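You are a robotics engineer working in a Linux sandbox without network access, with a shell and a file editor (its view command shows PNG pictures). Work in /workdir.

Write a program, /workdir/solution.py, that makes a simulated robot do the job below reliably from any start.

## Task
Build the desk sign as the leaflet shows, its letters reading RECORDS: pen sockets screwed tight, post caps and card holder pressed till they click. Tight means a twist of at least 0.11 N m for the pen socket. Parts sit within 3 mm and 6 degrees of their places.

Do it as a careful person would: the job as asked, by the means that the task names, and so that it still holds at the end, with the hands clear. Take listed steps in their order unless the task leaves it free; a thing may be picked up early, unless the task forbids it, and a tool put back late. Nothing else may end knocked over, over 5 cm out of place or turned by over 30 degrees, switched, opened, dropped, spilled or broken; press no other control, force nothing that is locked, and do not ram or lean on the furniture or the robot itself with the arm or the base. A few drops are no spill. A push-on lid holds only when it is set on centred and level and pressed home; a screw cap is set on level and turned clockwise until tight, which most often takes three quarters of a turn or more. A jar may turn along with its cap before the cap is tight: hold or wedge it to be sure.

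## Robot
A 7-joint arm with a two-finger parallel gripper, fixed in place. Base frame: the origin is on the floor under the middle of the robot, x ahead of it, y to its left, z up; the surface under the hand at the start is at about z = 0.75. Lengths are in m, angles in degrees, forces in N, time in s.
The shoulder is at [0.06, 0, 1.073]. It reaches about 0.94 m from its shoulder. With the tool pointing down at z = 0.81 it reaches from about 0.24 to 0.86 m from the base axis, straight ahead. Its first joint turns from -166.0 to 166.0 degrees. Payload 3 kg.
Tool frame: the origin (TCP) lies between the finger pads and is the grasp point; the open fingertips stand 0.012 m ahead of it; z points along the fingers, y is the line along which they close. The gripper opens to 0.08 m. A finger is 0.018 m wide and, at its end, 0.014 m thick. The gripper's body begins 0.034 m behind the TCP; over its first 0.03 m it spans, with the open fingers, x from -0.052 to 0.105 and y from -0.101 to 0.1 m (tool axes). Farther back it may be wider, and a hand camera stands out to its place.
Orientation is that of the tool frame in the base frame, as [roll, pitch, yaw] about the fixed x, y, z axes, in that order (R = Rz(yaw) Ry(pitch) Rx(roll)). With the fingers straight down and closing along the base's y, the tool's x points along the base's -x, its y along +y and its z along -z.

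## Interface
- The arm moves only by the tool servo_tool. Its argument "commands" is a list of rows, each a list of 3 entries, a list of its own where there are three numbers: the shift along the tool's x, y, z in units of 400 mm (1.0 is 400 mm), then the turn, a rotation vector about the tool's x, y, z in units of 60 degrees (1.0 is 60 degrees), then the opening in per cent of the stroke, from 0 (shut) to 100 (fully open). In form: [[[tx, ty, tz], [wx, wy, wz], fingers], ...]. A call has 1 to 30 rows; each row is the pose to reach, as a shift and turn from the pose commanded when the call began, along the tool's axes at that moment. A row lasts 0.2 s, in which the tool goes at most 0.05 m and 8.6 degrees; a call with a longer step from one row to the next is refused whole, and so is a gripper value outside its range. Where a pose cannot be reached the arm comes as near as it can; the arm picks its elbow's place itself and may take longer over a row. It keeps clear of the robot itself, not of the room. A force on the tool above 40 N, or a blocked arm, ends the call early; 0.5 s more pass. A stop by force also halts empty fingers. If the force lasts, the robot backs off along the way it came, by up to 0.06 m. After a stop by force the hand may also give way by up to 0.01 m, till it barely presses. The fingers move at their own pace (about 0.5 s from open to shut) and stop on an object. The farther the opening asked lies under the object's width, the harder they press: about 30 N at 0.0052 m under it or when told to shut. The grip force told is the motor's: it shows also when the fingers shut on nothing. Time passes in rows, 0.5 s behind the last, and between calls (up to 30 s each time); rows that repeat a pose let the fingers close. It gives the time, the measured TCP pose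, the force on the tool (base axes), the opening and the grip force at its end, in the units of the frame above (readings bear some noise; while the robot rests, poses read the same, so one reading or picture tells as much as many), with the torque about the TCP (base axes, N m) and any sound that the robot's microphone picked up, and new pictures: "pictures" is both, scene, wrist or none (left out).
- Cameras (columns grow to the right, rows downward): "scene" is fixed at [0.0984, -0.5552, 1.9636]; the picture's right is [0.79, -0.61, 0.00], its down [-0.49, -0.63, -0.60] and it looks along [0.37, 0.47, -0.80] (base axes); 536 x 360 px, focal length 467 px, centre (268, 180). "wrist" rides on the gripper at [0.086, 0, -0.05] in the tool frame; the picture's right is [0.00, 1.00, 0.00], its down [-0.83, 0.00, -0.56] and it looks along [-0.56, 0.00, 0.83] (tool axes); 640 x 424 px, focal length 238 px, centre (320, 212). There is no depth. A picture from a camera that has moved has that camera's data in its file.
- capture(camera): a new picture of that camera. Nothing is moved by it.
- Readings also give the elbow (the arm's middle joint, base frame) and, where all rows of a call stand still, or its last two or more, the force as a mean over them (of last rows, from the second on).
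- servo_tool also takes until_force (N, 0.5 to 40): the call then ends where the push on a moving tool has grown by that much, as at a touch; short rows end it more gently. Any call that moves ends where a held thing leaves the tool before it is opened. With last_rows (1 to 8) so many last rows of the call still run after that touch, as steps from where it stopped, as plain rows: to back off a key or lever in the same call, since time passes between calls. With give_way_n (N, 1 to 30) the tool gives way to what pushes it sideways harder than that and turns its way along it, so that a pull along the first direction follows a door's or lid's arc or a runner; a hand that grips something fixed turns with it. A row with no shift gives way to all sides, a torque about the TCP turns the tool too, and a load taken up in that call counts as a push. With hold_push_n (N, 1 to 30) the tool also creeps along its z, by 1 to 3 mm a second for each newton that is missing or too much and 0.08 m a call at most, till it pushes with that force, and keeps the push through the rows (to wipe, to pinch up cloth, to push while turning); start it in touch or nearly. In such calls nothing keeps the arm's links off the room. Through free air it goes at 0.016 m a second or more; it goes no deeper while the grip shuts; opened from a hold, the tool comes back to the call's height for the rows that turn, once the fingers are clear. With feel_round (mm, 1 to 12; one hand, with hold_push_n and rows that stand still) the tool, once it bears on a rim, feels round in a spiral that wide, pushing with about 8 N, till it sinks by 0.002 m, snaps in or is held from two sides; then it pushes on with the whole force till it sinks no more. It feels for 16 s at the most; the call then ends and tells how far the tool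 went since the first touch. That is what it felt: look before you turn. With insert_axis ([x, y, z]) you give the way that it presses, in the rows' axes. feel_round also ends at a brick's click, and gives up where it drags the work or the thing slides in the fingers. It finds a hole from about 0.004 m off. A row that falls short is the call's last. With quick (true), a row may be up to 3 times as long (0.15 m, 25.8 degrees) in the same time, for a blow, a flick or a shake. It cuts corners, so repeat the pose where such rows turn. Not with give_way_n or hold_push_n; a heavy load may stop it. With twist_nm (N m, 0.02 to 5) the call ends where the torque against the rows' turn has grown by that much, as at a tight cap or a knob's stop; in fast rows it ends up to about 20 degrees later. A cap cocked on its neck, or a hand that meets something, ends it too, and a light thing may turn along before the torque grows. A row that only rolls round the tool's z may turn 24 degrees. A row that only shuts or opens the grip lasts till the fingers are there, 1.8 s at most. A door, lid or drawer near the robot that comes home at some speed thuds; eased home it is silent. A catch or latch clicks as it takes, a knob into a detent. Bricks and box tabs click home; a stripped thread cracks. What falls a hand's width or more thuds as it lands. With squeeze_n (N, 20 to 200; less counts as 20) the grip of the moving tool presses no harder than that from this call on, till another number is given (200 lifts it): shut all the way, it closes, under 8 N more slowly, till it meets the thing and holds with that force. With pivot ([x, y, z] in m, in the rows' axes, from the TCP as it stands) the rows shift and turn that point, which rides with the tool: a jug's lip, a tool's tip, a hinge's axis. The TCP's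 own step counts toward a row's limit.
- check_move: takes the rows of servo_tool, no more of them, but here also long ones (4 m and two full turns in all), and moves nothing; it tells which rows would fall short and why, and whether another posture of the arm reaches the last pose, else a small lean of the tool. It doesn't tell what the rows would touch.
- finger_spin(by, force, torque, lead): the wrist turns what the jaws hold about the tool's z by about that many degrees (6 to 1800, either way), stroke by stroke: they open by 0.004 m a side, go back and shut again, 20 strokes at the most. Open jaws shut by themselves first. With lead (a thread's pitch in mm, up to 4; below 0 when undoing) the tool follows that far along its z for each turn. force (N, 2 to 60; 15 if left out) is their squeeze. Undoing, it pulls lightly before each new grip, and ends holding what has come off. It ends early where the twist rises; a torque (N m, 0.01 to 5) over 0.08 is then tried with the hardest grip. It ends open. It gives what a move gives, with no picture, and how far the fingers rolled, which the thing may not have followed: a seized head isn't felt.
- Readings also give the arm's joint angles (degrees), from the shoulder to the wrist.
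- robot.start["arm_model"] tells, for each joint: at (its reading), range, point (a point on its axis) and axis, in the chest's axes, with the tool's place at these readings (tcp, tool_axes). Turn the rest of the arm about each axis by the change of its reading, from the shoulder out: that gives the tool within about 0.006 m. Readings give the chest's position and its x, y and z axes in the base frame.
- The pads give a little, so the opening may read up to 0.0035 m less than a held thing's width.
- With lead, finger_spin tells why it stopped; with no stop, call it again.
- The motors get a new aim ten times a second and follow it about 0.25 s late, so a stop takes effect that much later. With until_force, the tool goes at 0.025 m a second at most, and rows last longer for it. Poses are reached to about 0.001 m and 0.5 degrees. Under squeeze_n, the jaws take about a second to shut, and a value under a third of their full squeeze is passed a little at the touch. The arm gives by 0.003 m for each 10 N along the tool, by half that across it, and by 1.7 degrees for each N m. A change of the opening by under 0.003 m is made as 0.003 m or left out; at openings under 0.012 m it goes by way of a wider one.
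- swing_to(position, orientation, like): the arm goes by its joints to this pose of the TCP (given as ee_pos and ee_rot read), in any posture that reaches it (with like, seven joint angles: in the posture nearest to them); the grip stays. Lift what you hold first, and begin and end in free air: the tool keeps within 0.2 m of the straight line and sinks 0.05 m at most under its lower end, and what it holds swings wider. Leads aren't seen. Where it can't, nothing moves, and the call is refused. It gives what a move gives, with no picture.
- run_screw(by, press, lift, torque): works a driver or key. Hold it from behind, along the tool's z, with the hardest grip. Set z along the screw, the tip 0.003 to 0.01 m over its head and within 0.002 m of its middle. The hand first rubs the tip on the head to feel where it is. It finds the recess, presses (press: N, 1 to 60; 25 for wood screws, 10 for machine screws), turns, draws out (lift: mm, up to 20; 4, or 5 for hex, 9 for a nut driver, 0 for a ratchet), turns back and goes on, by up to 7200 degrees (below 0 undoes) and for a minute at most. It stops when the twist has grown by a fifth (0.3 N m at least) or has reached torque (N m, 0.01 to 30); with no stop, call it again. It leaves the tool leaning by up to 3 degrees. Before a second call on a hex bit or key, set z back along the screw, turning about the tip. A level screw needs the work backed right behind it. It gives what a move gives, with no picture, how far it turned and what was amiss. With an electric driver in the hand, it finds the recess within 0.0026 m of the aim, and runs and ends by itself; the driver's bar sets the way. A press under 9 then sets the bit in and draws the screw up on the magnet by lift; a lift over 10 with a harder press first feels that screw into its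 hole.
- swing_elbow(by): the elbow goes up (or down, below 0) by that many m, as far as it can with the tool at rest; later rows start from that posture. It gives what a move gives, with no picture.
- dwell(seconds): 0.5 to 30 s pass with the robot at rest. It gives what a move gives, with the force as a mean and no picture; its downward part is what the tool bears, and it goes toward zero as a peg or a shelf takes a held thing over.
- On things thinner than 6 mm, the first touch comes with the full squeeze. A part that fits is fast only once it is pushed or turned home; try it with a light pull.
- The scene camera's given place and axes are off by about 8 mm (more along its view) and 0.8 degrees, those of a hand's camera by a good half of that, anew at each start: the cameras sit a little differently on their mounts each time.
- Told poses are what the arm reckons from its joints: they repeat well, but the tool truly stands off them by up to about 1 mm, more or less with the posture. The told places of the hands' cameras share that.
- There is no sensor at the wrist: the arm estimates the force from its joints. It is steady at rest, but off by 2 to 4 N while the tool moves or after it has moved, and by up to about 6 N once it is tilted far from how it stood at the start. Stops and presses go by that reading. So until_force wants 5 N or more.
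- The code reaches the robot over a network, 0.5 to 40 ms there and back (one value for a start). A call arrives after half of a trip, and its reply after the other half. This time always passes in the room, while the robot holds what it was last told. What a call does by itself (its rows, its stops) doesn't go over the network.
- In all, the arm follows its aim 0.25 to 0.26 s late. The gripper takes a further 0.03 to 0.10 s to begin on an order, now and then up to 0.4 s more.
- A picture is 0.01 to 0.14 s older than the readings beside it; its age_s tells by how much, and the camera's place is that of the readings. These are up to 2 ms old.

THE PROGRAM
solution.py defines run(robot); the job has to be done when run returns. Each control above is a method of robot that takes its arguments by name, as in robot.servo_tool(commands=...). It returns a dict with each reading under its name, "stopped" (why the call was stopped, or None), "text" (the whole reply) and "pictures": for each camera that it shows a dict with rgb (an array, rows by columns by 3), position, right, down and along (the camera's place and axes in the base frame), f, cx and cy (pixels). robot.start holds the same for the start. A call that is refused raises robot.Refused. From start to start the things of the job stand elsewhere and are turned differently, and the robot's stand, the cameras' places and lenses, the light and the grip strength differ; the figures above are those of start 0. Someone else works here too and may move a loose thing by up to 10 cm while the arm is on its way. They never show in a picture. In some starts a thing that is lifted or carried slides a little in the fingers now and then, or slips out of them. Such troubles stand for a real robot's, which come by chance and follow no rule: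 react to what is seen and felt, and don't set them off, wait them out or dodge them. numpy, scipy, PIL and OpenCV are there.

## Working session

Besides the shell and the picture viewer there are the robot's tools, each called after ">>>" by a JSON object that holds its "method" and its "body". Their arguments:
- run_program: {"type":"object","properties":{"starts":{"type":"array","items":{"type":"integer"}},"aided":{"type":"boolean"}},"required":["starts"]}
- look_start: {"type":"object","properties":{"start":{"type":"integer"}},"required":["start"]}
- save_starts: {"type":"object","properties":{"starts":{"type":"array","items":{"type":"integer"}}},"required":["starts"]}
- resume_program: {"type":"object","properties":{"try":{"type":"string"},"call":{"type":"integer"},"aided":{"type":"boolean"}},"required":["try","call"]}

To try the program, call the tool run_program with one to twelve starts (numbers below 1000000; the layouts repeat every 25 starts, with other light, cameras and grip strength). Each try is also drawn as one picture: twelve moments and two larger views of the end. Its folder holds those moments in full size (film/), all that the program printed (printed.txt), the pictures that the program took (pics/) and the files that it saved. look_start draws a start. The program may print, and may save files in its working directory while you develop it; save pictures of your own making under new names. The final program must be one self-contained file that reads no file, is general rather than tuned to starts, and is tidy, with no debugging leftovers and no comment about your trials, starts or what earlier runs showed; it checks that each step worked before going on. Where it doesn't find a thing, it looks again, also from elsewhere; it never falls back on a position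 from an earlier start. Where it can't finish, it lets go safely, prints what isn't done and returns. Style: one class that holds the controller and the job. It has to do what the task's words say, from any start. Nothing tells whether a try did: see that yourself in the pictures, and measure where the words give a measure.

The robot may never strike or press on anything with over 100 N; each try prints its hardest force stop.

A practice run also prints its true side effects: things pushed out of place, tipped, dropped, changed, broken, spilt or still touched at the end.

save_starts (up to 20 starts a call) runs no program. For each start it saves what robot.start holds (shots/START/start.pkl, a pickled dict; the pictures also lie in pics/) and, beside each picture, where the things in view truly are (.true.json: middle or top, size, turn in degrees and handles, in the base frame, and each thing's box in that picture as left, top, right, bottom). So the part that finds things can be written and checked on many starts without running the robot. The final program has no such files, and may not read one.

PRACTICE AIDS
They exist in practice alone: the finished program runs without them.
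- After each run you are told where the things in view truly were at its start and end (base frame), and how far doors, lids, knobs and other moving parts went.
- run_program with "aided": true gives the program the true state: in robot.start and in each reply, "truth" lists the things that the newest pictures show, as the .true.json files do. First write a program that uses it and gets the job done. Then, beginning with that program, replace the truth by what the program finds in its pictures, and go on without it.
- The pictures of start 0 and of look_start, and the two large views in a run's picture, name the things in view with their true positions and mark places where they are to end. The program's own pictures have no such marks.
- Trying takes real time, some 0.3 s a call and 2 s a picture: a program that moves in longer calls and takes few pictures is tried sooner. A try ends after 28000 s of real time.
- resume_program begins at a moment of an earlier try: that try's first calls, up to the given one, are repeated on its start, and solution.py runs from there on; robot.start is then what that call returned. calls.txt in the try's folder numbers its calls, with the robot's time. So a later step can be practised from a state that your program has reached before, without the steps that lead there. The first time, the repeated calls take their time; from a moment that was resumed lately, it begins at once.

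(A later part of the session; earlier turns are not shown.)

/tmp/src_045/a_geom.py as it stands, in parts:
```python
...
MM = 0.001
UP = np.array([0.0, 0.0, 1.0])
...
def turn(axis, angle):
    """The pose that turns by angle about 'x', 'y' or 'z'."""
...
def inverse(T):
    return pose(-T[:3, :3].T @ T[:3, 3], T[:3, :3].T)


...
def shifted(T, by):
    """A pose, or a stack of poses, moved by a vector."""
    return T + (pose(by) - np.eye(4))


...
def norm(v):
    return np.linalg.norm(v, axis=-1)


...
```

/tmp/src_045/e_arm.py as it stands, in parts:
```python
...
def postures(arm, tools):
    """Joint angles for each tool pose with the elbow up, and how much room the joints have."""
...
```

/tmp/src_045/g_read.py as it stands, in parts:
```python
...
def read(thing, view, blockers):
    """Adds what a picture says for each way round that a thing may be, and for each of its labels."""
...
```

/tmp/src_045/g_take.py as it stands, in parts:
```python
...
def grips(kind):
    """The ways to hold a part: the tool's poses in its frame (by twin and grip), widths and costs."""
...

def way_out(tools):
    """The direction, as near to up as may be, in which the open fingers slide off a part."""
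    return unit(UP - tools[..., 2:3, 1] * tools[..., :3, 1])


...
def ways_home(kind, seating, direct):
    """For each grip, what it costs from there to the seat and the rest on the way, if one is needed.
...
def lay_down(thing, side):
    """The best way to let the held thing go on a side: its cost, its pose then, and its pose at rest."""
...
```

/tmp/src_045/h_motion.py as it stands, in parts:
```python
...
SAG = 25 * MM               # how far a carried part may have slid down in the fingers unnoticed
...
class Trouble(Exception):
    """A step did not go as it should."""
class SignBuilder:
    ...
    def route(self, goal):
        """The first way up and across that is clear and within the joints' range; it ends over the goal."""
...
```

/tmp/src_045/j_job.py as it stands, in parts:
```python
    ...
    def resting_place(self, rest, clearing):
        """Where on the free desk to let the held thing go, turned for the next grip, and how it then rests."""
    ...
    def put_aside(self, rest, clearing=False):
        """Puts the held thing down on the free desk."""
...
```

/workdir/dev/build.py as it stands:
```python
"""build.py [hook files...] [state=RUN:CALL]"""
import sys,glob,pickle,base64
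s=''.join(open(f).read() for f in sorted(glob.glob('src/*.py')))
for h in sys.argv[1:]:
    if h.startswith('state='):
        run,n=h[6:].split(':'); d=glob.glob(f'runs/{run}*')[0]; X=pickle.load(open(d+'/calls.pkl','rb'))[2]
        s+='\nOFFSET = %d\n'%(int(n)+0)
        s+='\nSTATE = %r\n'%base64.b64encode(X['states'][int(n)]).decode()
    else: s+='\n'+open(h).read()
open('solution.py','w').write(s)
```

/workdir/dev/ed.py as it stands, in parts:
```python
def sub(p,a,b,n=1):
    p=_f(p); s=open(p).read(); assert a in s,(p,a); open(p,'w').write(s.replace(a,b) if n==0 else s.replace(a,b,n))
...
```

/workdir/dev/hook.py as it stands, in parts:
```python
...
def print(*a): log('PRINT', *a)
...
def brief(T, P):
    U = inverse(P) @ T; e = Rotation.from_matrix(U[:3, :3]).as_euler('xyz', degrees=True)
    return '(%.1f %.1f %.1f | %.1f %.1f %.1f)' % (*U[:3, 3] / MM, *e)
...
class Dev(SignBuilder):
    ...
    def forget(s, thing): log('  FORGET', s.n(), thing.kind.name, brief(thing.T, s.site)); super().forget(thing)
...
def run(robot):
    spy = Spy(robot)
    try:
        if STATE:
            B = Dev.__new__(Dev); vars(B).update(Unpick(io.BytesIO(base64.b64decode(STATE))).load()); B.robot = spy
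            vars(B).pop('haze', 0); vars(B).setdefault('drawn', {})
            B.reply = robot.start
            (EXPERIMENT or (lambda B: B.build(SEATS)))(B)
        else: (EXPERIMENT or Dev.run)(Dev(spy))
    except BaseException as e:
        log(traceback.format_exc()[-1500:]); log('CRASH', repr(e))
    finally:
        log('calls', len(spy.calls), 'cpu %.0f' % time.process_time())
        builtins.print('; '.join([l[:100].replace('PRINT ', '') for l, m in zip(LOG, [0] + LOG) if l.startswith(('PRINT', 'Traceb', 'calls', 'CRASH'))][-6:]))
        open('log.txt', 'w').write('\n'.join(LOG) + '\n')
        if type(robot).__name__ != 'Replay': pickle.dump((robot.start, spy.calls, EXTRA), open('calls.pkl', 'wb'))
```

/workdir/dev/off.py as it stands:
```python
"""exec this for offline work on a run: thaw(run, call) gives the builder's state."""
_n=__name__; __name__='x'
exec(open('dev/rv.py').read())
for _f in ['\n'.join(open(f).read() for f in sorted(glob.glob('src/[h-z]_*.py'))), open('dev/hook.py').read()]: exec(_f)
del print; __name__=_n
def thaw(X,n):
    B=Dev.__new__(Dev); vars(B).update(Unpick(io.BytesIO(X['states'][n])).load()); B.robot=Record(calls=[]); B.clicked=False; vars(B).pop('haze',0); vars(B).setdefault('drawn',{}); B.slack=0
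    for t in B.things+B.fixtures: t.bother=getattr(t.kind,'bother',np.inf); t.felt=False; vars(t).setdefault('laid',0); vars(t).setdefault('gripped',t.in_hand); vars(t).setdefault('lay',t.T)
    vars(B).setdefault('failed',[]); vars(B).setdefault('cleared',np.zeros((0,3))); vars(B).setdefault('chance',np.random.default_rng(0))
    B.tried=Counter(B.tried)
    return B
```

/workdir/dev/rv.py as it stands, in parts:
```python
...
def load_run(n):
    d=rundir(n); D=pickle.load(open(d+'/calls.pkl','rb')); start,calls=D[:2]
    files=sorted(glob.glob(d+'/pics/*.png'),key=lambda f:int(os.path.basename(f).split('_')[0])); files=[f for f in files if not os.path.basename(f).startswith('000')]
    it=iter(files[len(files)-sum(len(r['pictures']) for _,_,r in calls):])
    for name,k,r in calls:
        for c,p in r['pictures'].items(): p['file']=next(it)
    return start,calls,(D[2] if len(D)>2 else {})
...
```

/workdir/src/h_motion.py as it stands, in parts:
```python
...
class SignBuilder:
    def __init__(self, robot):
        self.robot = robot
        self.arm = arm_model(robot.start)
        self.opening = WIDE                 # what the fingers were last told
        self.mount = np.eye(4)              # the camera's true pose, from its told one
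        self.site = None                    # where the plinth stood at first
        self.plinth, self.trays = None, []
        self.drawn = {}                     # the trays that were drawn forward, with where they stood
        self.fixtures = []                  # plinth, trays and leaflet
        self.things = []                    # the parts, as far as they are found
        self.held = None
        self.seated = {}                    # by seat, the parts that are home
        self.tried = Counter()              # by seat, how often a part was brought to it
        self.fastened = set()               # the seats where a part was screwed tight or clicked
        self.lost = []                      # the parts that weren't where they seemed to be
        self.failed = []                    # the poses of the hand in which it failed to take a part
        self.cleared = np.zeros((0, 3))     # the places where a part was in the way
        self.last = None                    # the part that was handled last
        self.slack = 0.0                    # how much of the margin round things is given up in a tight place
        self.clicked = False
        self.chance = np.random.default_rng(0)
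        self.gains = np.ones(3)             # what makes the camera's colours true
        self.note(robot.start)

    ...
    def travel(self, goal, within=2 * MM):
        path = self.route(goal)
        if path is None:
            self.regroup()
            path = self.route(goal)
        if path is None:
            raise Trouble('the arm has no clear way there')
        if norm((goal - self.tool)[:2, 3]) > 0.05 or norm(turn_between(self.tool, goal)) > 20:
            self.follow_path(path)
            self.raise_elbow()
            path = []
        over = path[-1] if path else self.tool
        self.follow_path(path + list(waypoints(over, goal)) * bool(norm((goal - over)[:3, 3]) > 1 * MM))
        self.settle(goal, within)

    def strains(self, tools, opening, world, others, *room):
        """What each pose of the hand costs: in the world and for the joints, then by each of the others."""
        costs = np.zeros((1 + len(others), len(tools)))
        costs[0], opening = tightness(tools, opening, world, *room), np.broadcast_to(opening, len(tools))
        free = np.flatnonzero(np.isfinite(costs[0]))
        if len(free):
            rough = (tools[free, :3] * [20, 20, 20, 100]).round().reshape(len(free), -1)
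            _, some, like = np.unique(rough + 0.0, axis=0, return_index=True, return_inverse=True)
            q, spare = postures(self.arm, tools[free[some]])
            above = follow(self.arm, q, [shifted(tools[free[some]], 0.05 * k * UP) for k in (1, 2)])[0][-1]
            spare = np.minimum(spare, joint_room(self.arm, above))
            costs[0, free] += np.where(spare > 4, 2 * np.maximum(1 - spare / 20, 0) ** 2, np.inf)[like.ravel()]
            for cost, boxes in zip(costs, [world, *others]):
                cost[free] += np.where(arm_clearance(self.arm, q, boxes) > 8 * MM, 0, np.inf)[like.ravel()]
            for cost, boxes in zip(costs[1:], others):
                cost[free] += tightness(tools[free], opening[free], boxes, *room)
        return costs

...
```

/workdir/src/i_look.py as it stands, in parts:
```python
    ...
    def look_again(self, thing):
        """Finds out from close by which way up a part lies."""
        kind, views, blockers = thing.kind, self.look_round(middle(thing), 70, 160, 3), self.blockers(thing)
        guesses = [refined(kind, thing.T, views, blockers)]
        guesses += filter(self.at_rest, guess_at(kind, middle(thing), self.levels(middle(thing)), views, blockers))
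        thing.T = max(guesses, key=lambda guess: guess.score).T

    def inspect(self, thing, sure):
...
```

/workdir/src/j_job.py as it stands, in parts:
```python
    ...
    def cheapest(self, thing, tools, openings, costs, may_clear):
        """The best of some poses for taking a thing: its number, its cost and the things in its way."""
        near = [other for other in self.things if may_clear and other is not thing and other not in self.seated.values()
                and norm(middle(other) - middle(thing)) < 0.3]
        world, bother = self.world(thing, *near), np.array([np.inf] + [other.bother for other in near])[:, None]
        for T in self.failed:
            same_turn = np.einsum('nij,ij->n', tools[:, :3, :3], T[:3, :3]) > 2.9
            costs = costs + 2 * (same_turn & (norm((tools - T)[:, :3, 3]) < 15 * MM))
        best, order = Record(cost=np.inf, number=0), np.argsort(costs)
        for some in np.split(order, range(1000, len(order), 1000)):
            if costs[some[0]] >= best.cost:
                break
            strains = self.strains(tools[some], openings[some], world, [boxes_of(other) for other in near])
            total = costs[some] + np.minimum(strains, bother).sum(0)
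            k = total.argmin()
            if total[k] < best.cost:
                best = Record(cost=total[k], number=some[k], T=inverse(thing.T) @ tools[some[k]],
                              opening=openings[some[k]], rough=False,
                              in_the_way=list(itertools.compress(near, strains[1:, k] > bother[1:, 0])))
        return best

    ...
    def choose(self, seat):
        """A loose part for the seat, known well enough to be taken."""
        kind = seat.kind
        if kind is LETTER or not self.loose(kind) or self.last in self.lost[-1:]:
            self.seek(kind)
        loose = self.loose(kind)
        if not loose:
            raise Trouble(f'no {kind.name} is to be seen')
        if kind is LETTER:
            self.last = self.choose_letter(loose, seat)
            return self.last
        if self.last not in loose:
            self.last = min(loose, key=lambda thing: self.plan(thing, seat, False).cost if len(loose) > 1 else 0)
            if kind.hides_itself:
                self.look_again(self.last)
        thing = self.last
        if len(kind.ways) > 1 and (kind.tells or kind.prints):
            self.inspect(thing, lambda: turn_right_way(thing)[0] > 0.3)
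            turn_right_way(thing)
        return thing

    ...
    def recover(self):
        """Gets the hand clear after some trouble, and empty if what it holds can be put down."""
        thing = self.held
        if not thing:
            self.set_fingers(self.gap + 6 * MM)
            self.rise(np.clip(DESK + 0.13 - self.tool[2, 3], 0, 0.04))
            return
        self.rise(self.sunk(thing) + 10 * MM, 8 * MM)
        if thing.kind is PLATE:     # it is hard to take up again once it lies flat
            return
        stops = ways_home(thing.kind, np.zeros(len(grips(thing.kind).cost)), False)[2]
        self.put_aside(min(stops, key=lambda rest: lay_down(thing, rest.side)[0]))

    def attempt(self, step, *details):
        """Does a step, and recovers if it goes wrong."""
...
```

```bash
cd /workdir && echo presses: $(cat runs/04[1345]_*/log.txt runs/039_*/log.txt | grep -c "hold_push=30"); grep -H "passed its limit" runs/03[5-9]_*/log.txt runs/04*_*/log.txt | sed 's/(the readings.*stop)//' | cut -c6-190; echo; grep -H "does not go in\|did not click\|take the thread" runs/03[5-9]_*/log.txt runs/04*_*/log.txt | sort | uniq -c; head -1 runs/045_start187/log.txt | cut -c1-500; cat src/c_parts.py | sed -n 1,126p
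```

```text
presses: 177
043_start161/log.txt:     #1223 servo_ until_for=12 z 17.0 F [-2.5, 0.9, 2.2] gap 79.7 row 6: the force on the tool passed its limit at 40 N  
044_start173/log.txt:     #577 servo_  z 28.5 F [-0.5, 0.5, -1.5] gap 35.4 row 1: the force on the tool passed its limit at 40 N  
044_start175/log.txt:     #858 servo_ until_for=12 z 16.7 F [0.7, 2.6, 0.9] gap 80.0 row 3: the force on the tool passed its limit at 40 N  
045_start180/log.txt:     #359 servo_  z 24.9 F [-1.8, 0.5, 0.4] gap 57.3 row 1: the force on the tool passed its limit at 40 N  
045_start184/log.txt:     #271 servo_ hold_push=30 z 96.7 F [-1.0, -1.2, 1.9] gap 25.9 row 10: the force on the tool passed its limit at 40 N  {'heard': 'snap'}
045_start184/log.txt:     #331 servo_ hold_push=30 z 45.0 F [-0.4, 0.6, 0.3] gap 49.7 row 11: the force on the tool passed its limit at 58 N  {'heard': 'snap'}

      1 runs/037_start22/log.txt:PRINT the post does not go in
      6 runs/043_start156/log.txt:PRINT the name plate does not go in
      1 runs/043_start158/log.txt:PRINT the red pen does not go in
     15 runs/043_start159/log.txt:PRINT the name plate does not go in
      1 runs/043_start161/log.txt:PRINT the pen socket does not go in
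      6 runs/043_start162/log.txt:PRINT the red pen does not go in
      1 runs/043_start163/log.txt:PRINT the post does not go in
      1 runs/044_start176/log.txt:PRINT the blue pen does not go in
      3 runs/045_start187/log.txt:PRINT the post cap does not go in
SURVEY #53 plinth [ 0.6848 -0.0401  0.75  ] -89.94 letter:0.75 letter:0.73 letter:0.71 letter:0.71 letter:0.69 post:0.62 letter:0.61 d pack:0.61 post:0.58 ed pen:0.44  plate:0.43 ue pen:0.41 letter:0.86 socket:0.69 inkpot:0.67 st cap:0.64 holder:0.63 socket:0.57 ip pot:0.56 st cap:0.49 missing []

# ---------------------------------------------------------------- the things
# Sizes are in mm. A thing's frame has its origin under its middle, z up and y to its back.

DESK = 0.75
NO_BOXES = np.zeros((0, 4, 4))
SAME = np.eye(4)[None]


def make_shape(edges, boxes, hides_itself=False, round=False, pivot=None, **more):
    boxes = np.vstack(boxes)
    ends = corners(boxes)
    centre = (ends.min(0) + ends.max(0)) / 2
    return Record(edges=np.vstack(edges), boxes=boxes, hides_itself=hides_itself, round=round, centre=centre,
                  pivot=centre if pivot is None else pivot, size=np.ptp(ends, axis=0), **more)


PLINTH_TOP, TRAY_TOP = 24, 14
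SLOTS = [(40 * k, -60) for k in range(-3, 4)]
STUDS = [(76, -6), (130, -6)]
POST_HOLES = [(-89.5, 58), (89.5, 58)]
POT_SEAT, HOLDER_SEAT, INKPOT_SEAT = (-126, -6), (-51, -6), (20, -6)

PLINTH = make_shape(
    [recess(rectangle(27, 17, *slot), 14, 22) for slot in SLOTS]
    + [recess(rectangle(19.4, 19.4, *hole), 8, 22) for hole in POST_HOLES]
    + [recess(outline, 16, 22) for outline in (
        circle(37, *POT_SEAT), rectangle(51, 31.2, *HOLDER_SEAT), rectangle(32, 25.1, *INKPOT_SEAT))]
    + [moved_edges(at(*stud), prism(circle(6.2), PLINTH_TOP, 32.3)[::2]) for stud in STUDS],
    [block(320, 160, 0, PLINTH_TOP)] + [block(6, 6, 0, 33, at(*stud)) for stud in STUDS])

LETTER_TRAY = make_shape([prism(rectangle(260, 240), 0, TRAY_TOP, 4)], [block(260, 240, 0, TRAY_TOP)])
FITTINGS_TRAY = make_shape(
    [LETTER_TRAY.edges, prism(rectangle(109, 29, -65, 85), TRAY_TOP, 32, 4),
     prism(rectangle(109, 29, 70, 85), TRAY_TOP, 50, 4)],
    [LETTER_TRAY.boxes, block(110, 30, 0, 32, at(-65, 85)), block(110, 30, 0, 50, at(70, 85))], True)

SLOPE = turn('x', 52.5)
LEAFLET = make_shape(
    [moved_edges(SLOPE, edge_rows([*a, 4], [*b, 4], UP, UP, HOLLOW, -out, 4))
     for a, b, out, _ in sides(rectangle(425, 320, 0, 162))],
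    [box((-214, 214), (0, 335), (-200, 5), SLOPE)], core=box((-170, 170), (0, 335), (-200, 5), SLOPE))

# Seen from the plinth: the desk, and the room that the hand leaves to what else stands on it.
SURROUNDINGS = np.vstack([
    box((-1500, 1500), (-500, 900), (-100, 0)), box((0, 400), (0, 470), (0, 100), at(494, -55, 0, -5)),
    box((-900, -520), (150, 420), (0, 90)), box((-900, 900), (360, 900), (0, 330))])


def spins(step):
    return np.array([turn('z', angle) for angle in range(0, 360, step)])


def with_flip(poses, height):
    """The poses, and the same with the part end over end."""
    return np.vstack([poses, poses @ at(z=height) @ turn('x', 180)])


def jaw_faces(width, breadth, low, high, heights, frame=np.eye(4), cost=0.0):
    """Two faces to grip, width apart along the frame's y; the heights are where on them."""
    return Record(width=width * MM, breadth=breadth, low=low, high=high, heights=heights, frame=frame, cost=cost)


def make_part(name, count, colour, edges, boxes, twins, faces, ways=SAME, hides_itself=False, **more):
    """Twins are the turns that leave a part the same; ways are those that only keep its outline."""
    more = {'fill': 0.75, 'probes': (7,), 'squeeze': 200, 'bother': 6, 'wobble': 0.01, 'labels': ' ',
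            'prints': [], 'tells': [], **more}
    return make_shape(edges, boxes, hides_itself, len(twins) > 4, name=name, count=count, colour=colour,
                      twins=twins, ways=ways, faces=faces, cache={}, **more)


ACROSS = turn('z', 90)
HOLDER_SECTION = [(-15, 0), (15, 0), (15, 34), (7, 34), (7, 12), (-7, 12), (-7, 34), (-15, 34)]

SOCKET = make_part(
    'pen socket', 2, 'brass', [prism(circle(22), 0, 48)], [drum(22, 0, 48)], spins(15),
    [jaw_faces(22, 8, 0, 48, (8, 16, 24, 32, 40)),
     jaw_faces(48, 16, -8, 8, (0,), at(z=24) @ turn('x', 90), 1.5)], with_flip(SAME, 48))
POST = make_part(
    'post', 2, 'steel', [prism(rectangle(18, 18), 0, 88, 3)], [block(18, 18, 0, 88)], SAME,
    [jaw_faces(18, 18, 0, 88, (10, 27, 44, 61, 78), frame, cost) for frame, cost in ((np.eye(4), 0), (ACROSS, 0.3))],
    with_flip(spins(90), 88), fill=0.2, probes=(10, 84))
PLATE = make_part(
    'name plate', 1, 'teal', [prism(rectangle(172, 5), 0, 60, 4)], [block(172, 5, 0, 60)], spins(180),
    [jaw_faces(5, 130, 0, 60, (10, 30, 48), at(-21))], with_flip(SAME, 60), fill=0.3, probes=(7, 58), bother=np.inf)
CAP = make_part(
    'post cap', 2, 'brass', [prism(rectangle(25, 25), 0, 14)], [block(25, 25, 0, 14)], spins(90),
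    [jaw_faces(25, 25, 0, 14, (7,))], with_flip(SAME, 14))
HOLDER = make_part(
    'card holder', 1, 'grey',
    [moved_edges(ACROSS @ turn('x', 90), prism(HOLDER_SECTION, -25, 25)),
     *(seam([*a, 12], [*b, 12], out) for a, b, out, _ in sides(rectangle(50, 30)))],
    [block(50, 30, 0, 12), box((-25, 25), (-15, -7), (0, 34)), box((-25, 25), (7, 15), (0, 34))], spins(180),
    [jaw_faces(30, 50, 0, 34, (10, 17, 24)), jaw_faces(50, 8, 0, 34, (10, 17, 24), ACROSS @ at(11), 0.5)],
    hides_itself=True)
INKPOT = make_part(
    'inkpot', 1, 'violet', [prism(rectangle(29, 22.3), 0, 37), prism(circle(21), 37, 53.5)],
    [block(30, 23, 0, 38), drum(21, 38, 54)], spins(180),
    [jaw_faces(23, 28, 0, 37, (12, 20, 28)), jaw_faces(30, 21, 0, 37, (12, 20, 28), ACROSS, 0.3)],
    hides_itself=True, fill=0.3)
POT = make_part(
    'clip pot', 1, 'orange', [prism(circle(35.7), 0, 34)], [drum(36, 0, 34)], spins(15),
    [jaw_faces(36, 8, 0, 34, (10, 17, 24))], with_flip(SAME, 34))
PACK = make_part(
    'card pack', 1, 'mint', [prism(rectangle(88, 12), 0, 52, 3)], [block(88, 12, 0, 52)], spins(180),
    [jaw_faces(12, 88, 0, 52, (10, 26, 42)),
     jaw_faces(52, 12, -44, 44, (-32, 0, 32), at(z=26) @ turn('y', 90) @ ACROSS, 3.0)],
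    with_flip(SAME, 52), squeeze=20, bother=20)
LETTER = make_part(
    'letter', 7, 'ivory', [prism(rectangle(25.8, 15.8), 0, 44)], [block(26, 16, 0, 44)], SAME,
    [jaw_faces(16, 26, 0, 44, (7, 14, 22, 30, 37)), jaw_faces(26, 16, 0, 44, (7, 14, 22, 30, 37), ACROSS, 0.3)],
    with_flip(spins(180), 44), probes=(7, 40))
PEN_EDGES = [barrel(2.5, 7.9, 1, 7.5, 0.25), barrel(10.8, 10.35, 14, 92), barrel(10.35, 7.9, 94, 131),
             mouth(circle(7.4), 131.5),
             *(seam([*a, z], [*b, z], out) for a, b, out, _ in list(sides(circle(11)))[::2] for z in (60, 64.3))]
RED_PEN, BLUE_PEN = (make_part(
    f'{colour} pen', 1, colour, PEN_EDGES, [drum(10, 0, 132)], spins(15), [jaw_faces(10, 8, 0, 132, (66, 92, 112))],
    with_flip(SAME, 132), bother=np.inf, wobble=3, pivot=33 * MM * UP)
    for colour in ('red', 'blue'))
PARTS = [PLATE, PACK, RED_PEN, BLUE_PEN, POST, INKPOT, POT, SOCKET, CAP, HOLDER, LETTER]

# Where the trays have seats for parts: the tray, the part and its pose in the tray.
BERTHS = ([(0, LETTER, at(x, -85, 8)) for x in (-90, -30, 30, 90)] + [(0, LETTER, at(x, -20, 8)) for x in (-60, 0, 60)]
          + [(0, POST, at(x, 48, 8)) for x in (-95, -40)]
          + [(0, PLATE, at(0, 100, 8)), (1, PACK, at(-65, 85, 18))]
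          + [(1, pen, at(x, 85, 18)) for x in (39, 99) for pen in (RED_PEN, BLUE_PEN)])
```

```bash
cd /workdir && cat > /tmp/e1.py <<'E'
exec(open('dev/ed.py').read())
sub('src/g_take.py', '''def way_out(tools):''', '''def count_near(tools, poses, distance, degrees):
    """For each pose of the hand, how many of the other poses are near it in place and in turn."""
    return sum((norm((tools - T)[:, :3, 3]) < distance)
               & (np.einsum('nij,ij->n', tools[:, :3, :3], T[:3, :3]) > 1 + 2 * np.cos(np.radians(degrees)))
               for T in poses)


def way_out(tools):''')
sub('j', '''        for T in self.failed:
            same_turn = np.einsum('nij,ij->n', tools[:, :3, :3], T[:3, :3]) > 2.9
            costs = costs + 2 * (same_turn & (norm((tools - T)[:, :3, 3]) < 15 * MM))
''', '''        costs = costs + 2 * count_near(tools, self.failed, 15 * MM, 18)
''')
sub('h', '''        self.cleared = np.zeros''', '''        self.unreached = []                 # the poses of the hand to which no way was found
        self.cleared = np.zeros''')
sub('h', '''        if path is None:
            raise Trouble('the arm has no clear way there')''', '''        if path is None:
            self.unreached.append(goal)
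            raise Trouble('the arm has no clear way there')''')
sub('h', '''        free = np.flatnonzero(np.isfinite(costs[0]))
''', '''        costs[0] += 3 * count_near(tools, self.unreached, 0.15, 25)
        free = np.flatnonzero(np.isfinite(costs[0]))
''')
sub('j', '''        self.put_aside(min(stops, key=lambda rest: lay_down(thing, rest.side)[0]))
''', '''        self.put_aside(min(stops, key=lambda rest: lay_down(thing, rest.side)[0]))
        self.forget(thing)          # it may have been mistaken, and is to be found anew
''')
sub('j', '''            if kind.hides_itself:
''', '''            if kind.hides_itself or (kind.size.max() < 50 * MM and self.last.score < 0.55):
''')
sub('i', '''        thing.T = max(guesses, key=lambda guess: guess.score).T
''', '''        thing.T, thing.evidence = max(guesses, key=lambda guess: guess.score).T, 0 * thing.evidence
        for view in views:
            read(thing, view, blockers)
''')
E
python /tmp/e1.py && sed -i "s/vars(B).setdefault('failed',\[\]);/vars(B).setdefault('failed',[]); vars(B).setdefault('unreached',[]);/" dev/off.py && sed -i "s/vars(B).pop('haze', 0); vars(B).setdefault('drawn', {})/vars(B).pop('haze', 0); vars(B).setdefault('drawn', {}); vars(B).setdefault('unreached', [])/" dev/hook.py && grep -n "unreached" dev/*.py src/*.py | cut -c1-160; grep -n "def refined" -A14 src/f_find.py; grep -n "def guess_at" -A28 src/f_find.py
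cat > /tmp/r2.py <<'E'
exec(open('dev/off.py').read())
start,calls,X=load_run('045_start181')
B=thaw(X,182)
thing=B.held
stops = ways_home(thing.kind, np.zeros(len(grips(thing.kind).cost)), False)[2]
rest=min(stops, key=lambda rest: lay_down(thing, rest.side)[0])
for k in range(4):
    goal,flat=B.resting_place(rest,False)
    tool=shifted(goal,14*MM*UP+SAG*UP)@inverse(thing.in_hand)
    ok=B.route(tool) is not None
    print('tool',brief(tool,B.site), postures(B.arm,[tool])[1], ok)
    if ok: break
    B.unreached.append(tool)
E
python /tmp/r2.py
```

```text
dev/hook.py:92:            vars(B).pop('haze', 0); vars(B).setdefault('drawn', {}); vars(B).setdefault('unreached', [])
dev/off.py:9:    vars(B).setdefault('failed',[]); vars(B).setdefault('unreached',[]); vars(B).setdefault('cleared',np.zeros((0,3))); vars(B).setdefault('chance'
src/h_motion.py:34:        self.unreached = []                 # the poses of the hand to which no way was found
src/h_motion.py:181:            self.unreached.append(goal)
src/h_motion.py:195:        costs[0] += 3 * count_near(tools, self.unreached, 0.15, 25)
119:def refined(kind, T, views, blockers):
120-    """The part fitted to the views: leaning as it does in T, unless it plainly doesn't. A pen may lie either way."""
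121-    if leans_in_hole(kind, T):
122-        T = best_start(kind, leanings(kind, T), views, blockers, grid(2, 2))[0]
123-    elif kind.wobble > 1:
124-        T = fit(kind, T, views, blockers, FLAT, (4, 4, 3, 2))[0]
125-        T = best_start(kind, T @ kind.ways, views, blockers, np.outer(np.arange(-25, 26) * MM, T[:3, 2]), 200)[0]
126-    level = fit(kind, T, views, blockers, FLAT, (3, 3, 2, 2))[0]
127-    free = fit(kind, level, views, blockers, FREE, (3, 3, 3, 2, 2))[0]
128-    level, free = (make_thing(kind, U, likeness(kind, U, views, blockers)) for U in (level, free))
129-    return free if free.score > 1.15 * level.score else level
130-
131-
132-def long_poses(kind, T, views, blockers):
133-    """Where a long part may be, from a rough pose: with that lean and, if it lies, also propped up."""
166:def guess_at(kind, spot, levels, views, blockers):
167-    """The likeliest poses of a part that rests near the spot on one of the levels."""
168-    views = best_views(views, kind, set_down(kind, np.eye(4), np.r_[spot[:2], max(levels)]), blockers, 4)
169-    shifts = grid(min(max(kind.size) / MM / 2, 20), 2, (np.array(levels) - levels[0]) / MM)
170-    starts = [best_start(kind, [set_down(kind, T, np.r_[spot[:2], levels[0]]) for T in group], views, blockers, shifts)
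171-              for group in rests(kind)]
172-    top = max(vote for _, vote in starts)
173-    starts = [T for T, vote in starts if vote > max(0.8 * top, 0.15)]
174-    if kind.size.max() > 80 * MM:
175-        starts = [U for T in starts for U in long_poses(kind, T, views, blockers)]
176-    return [refined(kind, T, views, blockers) for T in starts]
177-
178-
179-def guess_leaning(kind, centre, views, blockers):
180-    """The likeliest poses of a part that has its middle near the centre and may lean any way."""
181-    views = best_views(views, kind, pose(centre - kind.centre), blockers, 3)
182-    starts, shifts = [], grid(12, 3, range(-12, 13, 3))
183-    for group, lean in itertools.product(rests(kind), (20, 40)):
184-        turns = [way @ turn('x', lean) @ way.T @ T for T in group[::2] for way in spins(45)]
185-        poses = [shifted(T, centre - place(T, kind.centre)) for T in turns]
186-        starts.append(best_start(kind, poses, views, blockers, shifts, 40))
187-    starts.sort(key=lambda start: -start[1])
188-    return [refined(kind, fit(kind, T, views, blockers, FREE, (6, 5, 4, 4))[0], views, blockers) for T, _ in starts[:4]]
189-
190-
191-def guess_askew(kind, T, views, blockers):
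192-    """The likeliest pose of a long part that has fallen back into its berth T and leans on the rim."""
193-    views = best_views(views, kind, T, blockers, 4)
194-    poses = [T @ turn('x', a) @ turn('y', b) for a, b, _ in grid(36, 3) / MM
tool (-408.9 -235.2 57.5 | 180.0 14.9 -120.4) [10.88373431] False
tool (-417.0 -215.3 57.5 | 180.0 14.9 164.6) [15.09559845] True
```

```bash
cd /workdir && awk 'length>120 {print FILENAME": "FNR": "length}' src/*.py; python dev/build.py dev/hook.py && (OMP_NUM_THREADS=1 timeout 500 python dev/smoke.py 2 6 > /tmp/s1.txt 2>&1 &  OMP_NUM_THREADS=1 timeout 500 python dev/smoke.py 12 24 > /tmp/s2.txt 2>&1; wait); cat /tmp/s1.txt /tmp/s2.txt | tail -n 12; python dev/build.py dev/hook.py; rm -rf /tmp/src_046; cp -r src /tmp/src_046
```

```text
2 26 takes 3 slides, 779 s moving, cpu 47: the sign is built
6 27 takes 0 slides, 747 s moving, cpu 21: the sign is built
12 27 takes 2 slides, 766 s moving, cpu 37: the sign is built
24 28 takes 2 slides, 817 s moving, cpu 53: the sign is built
```

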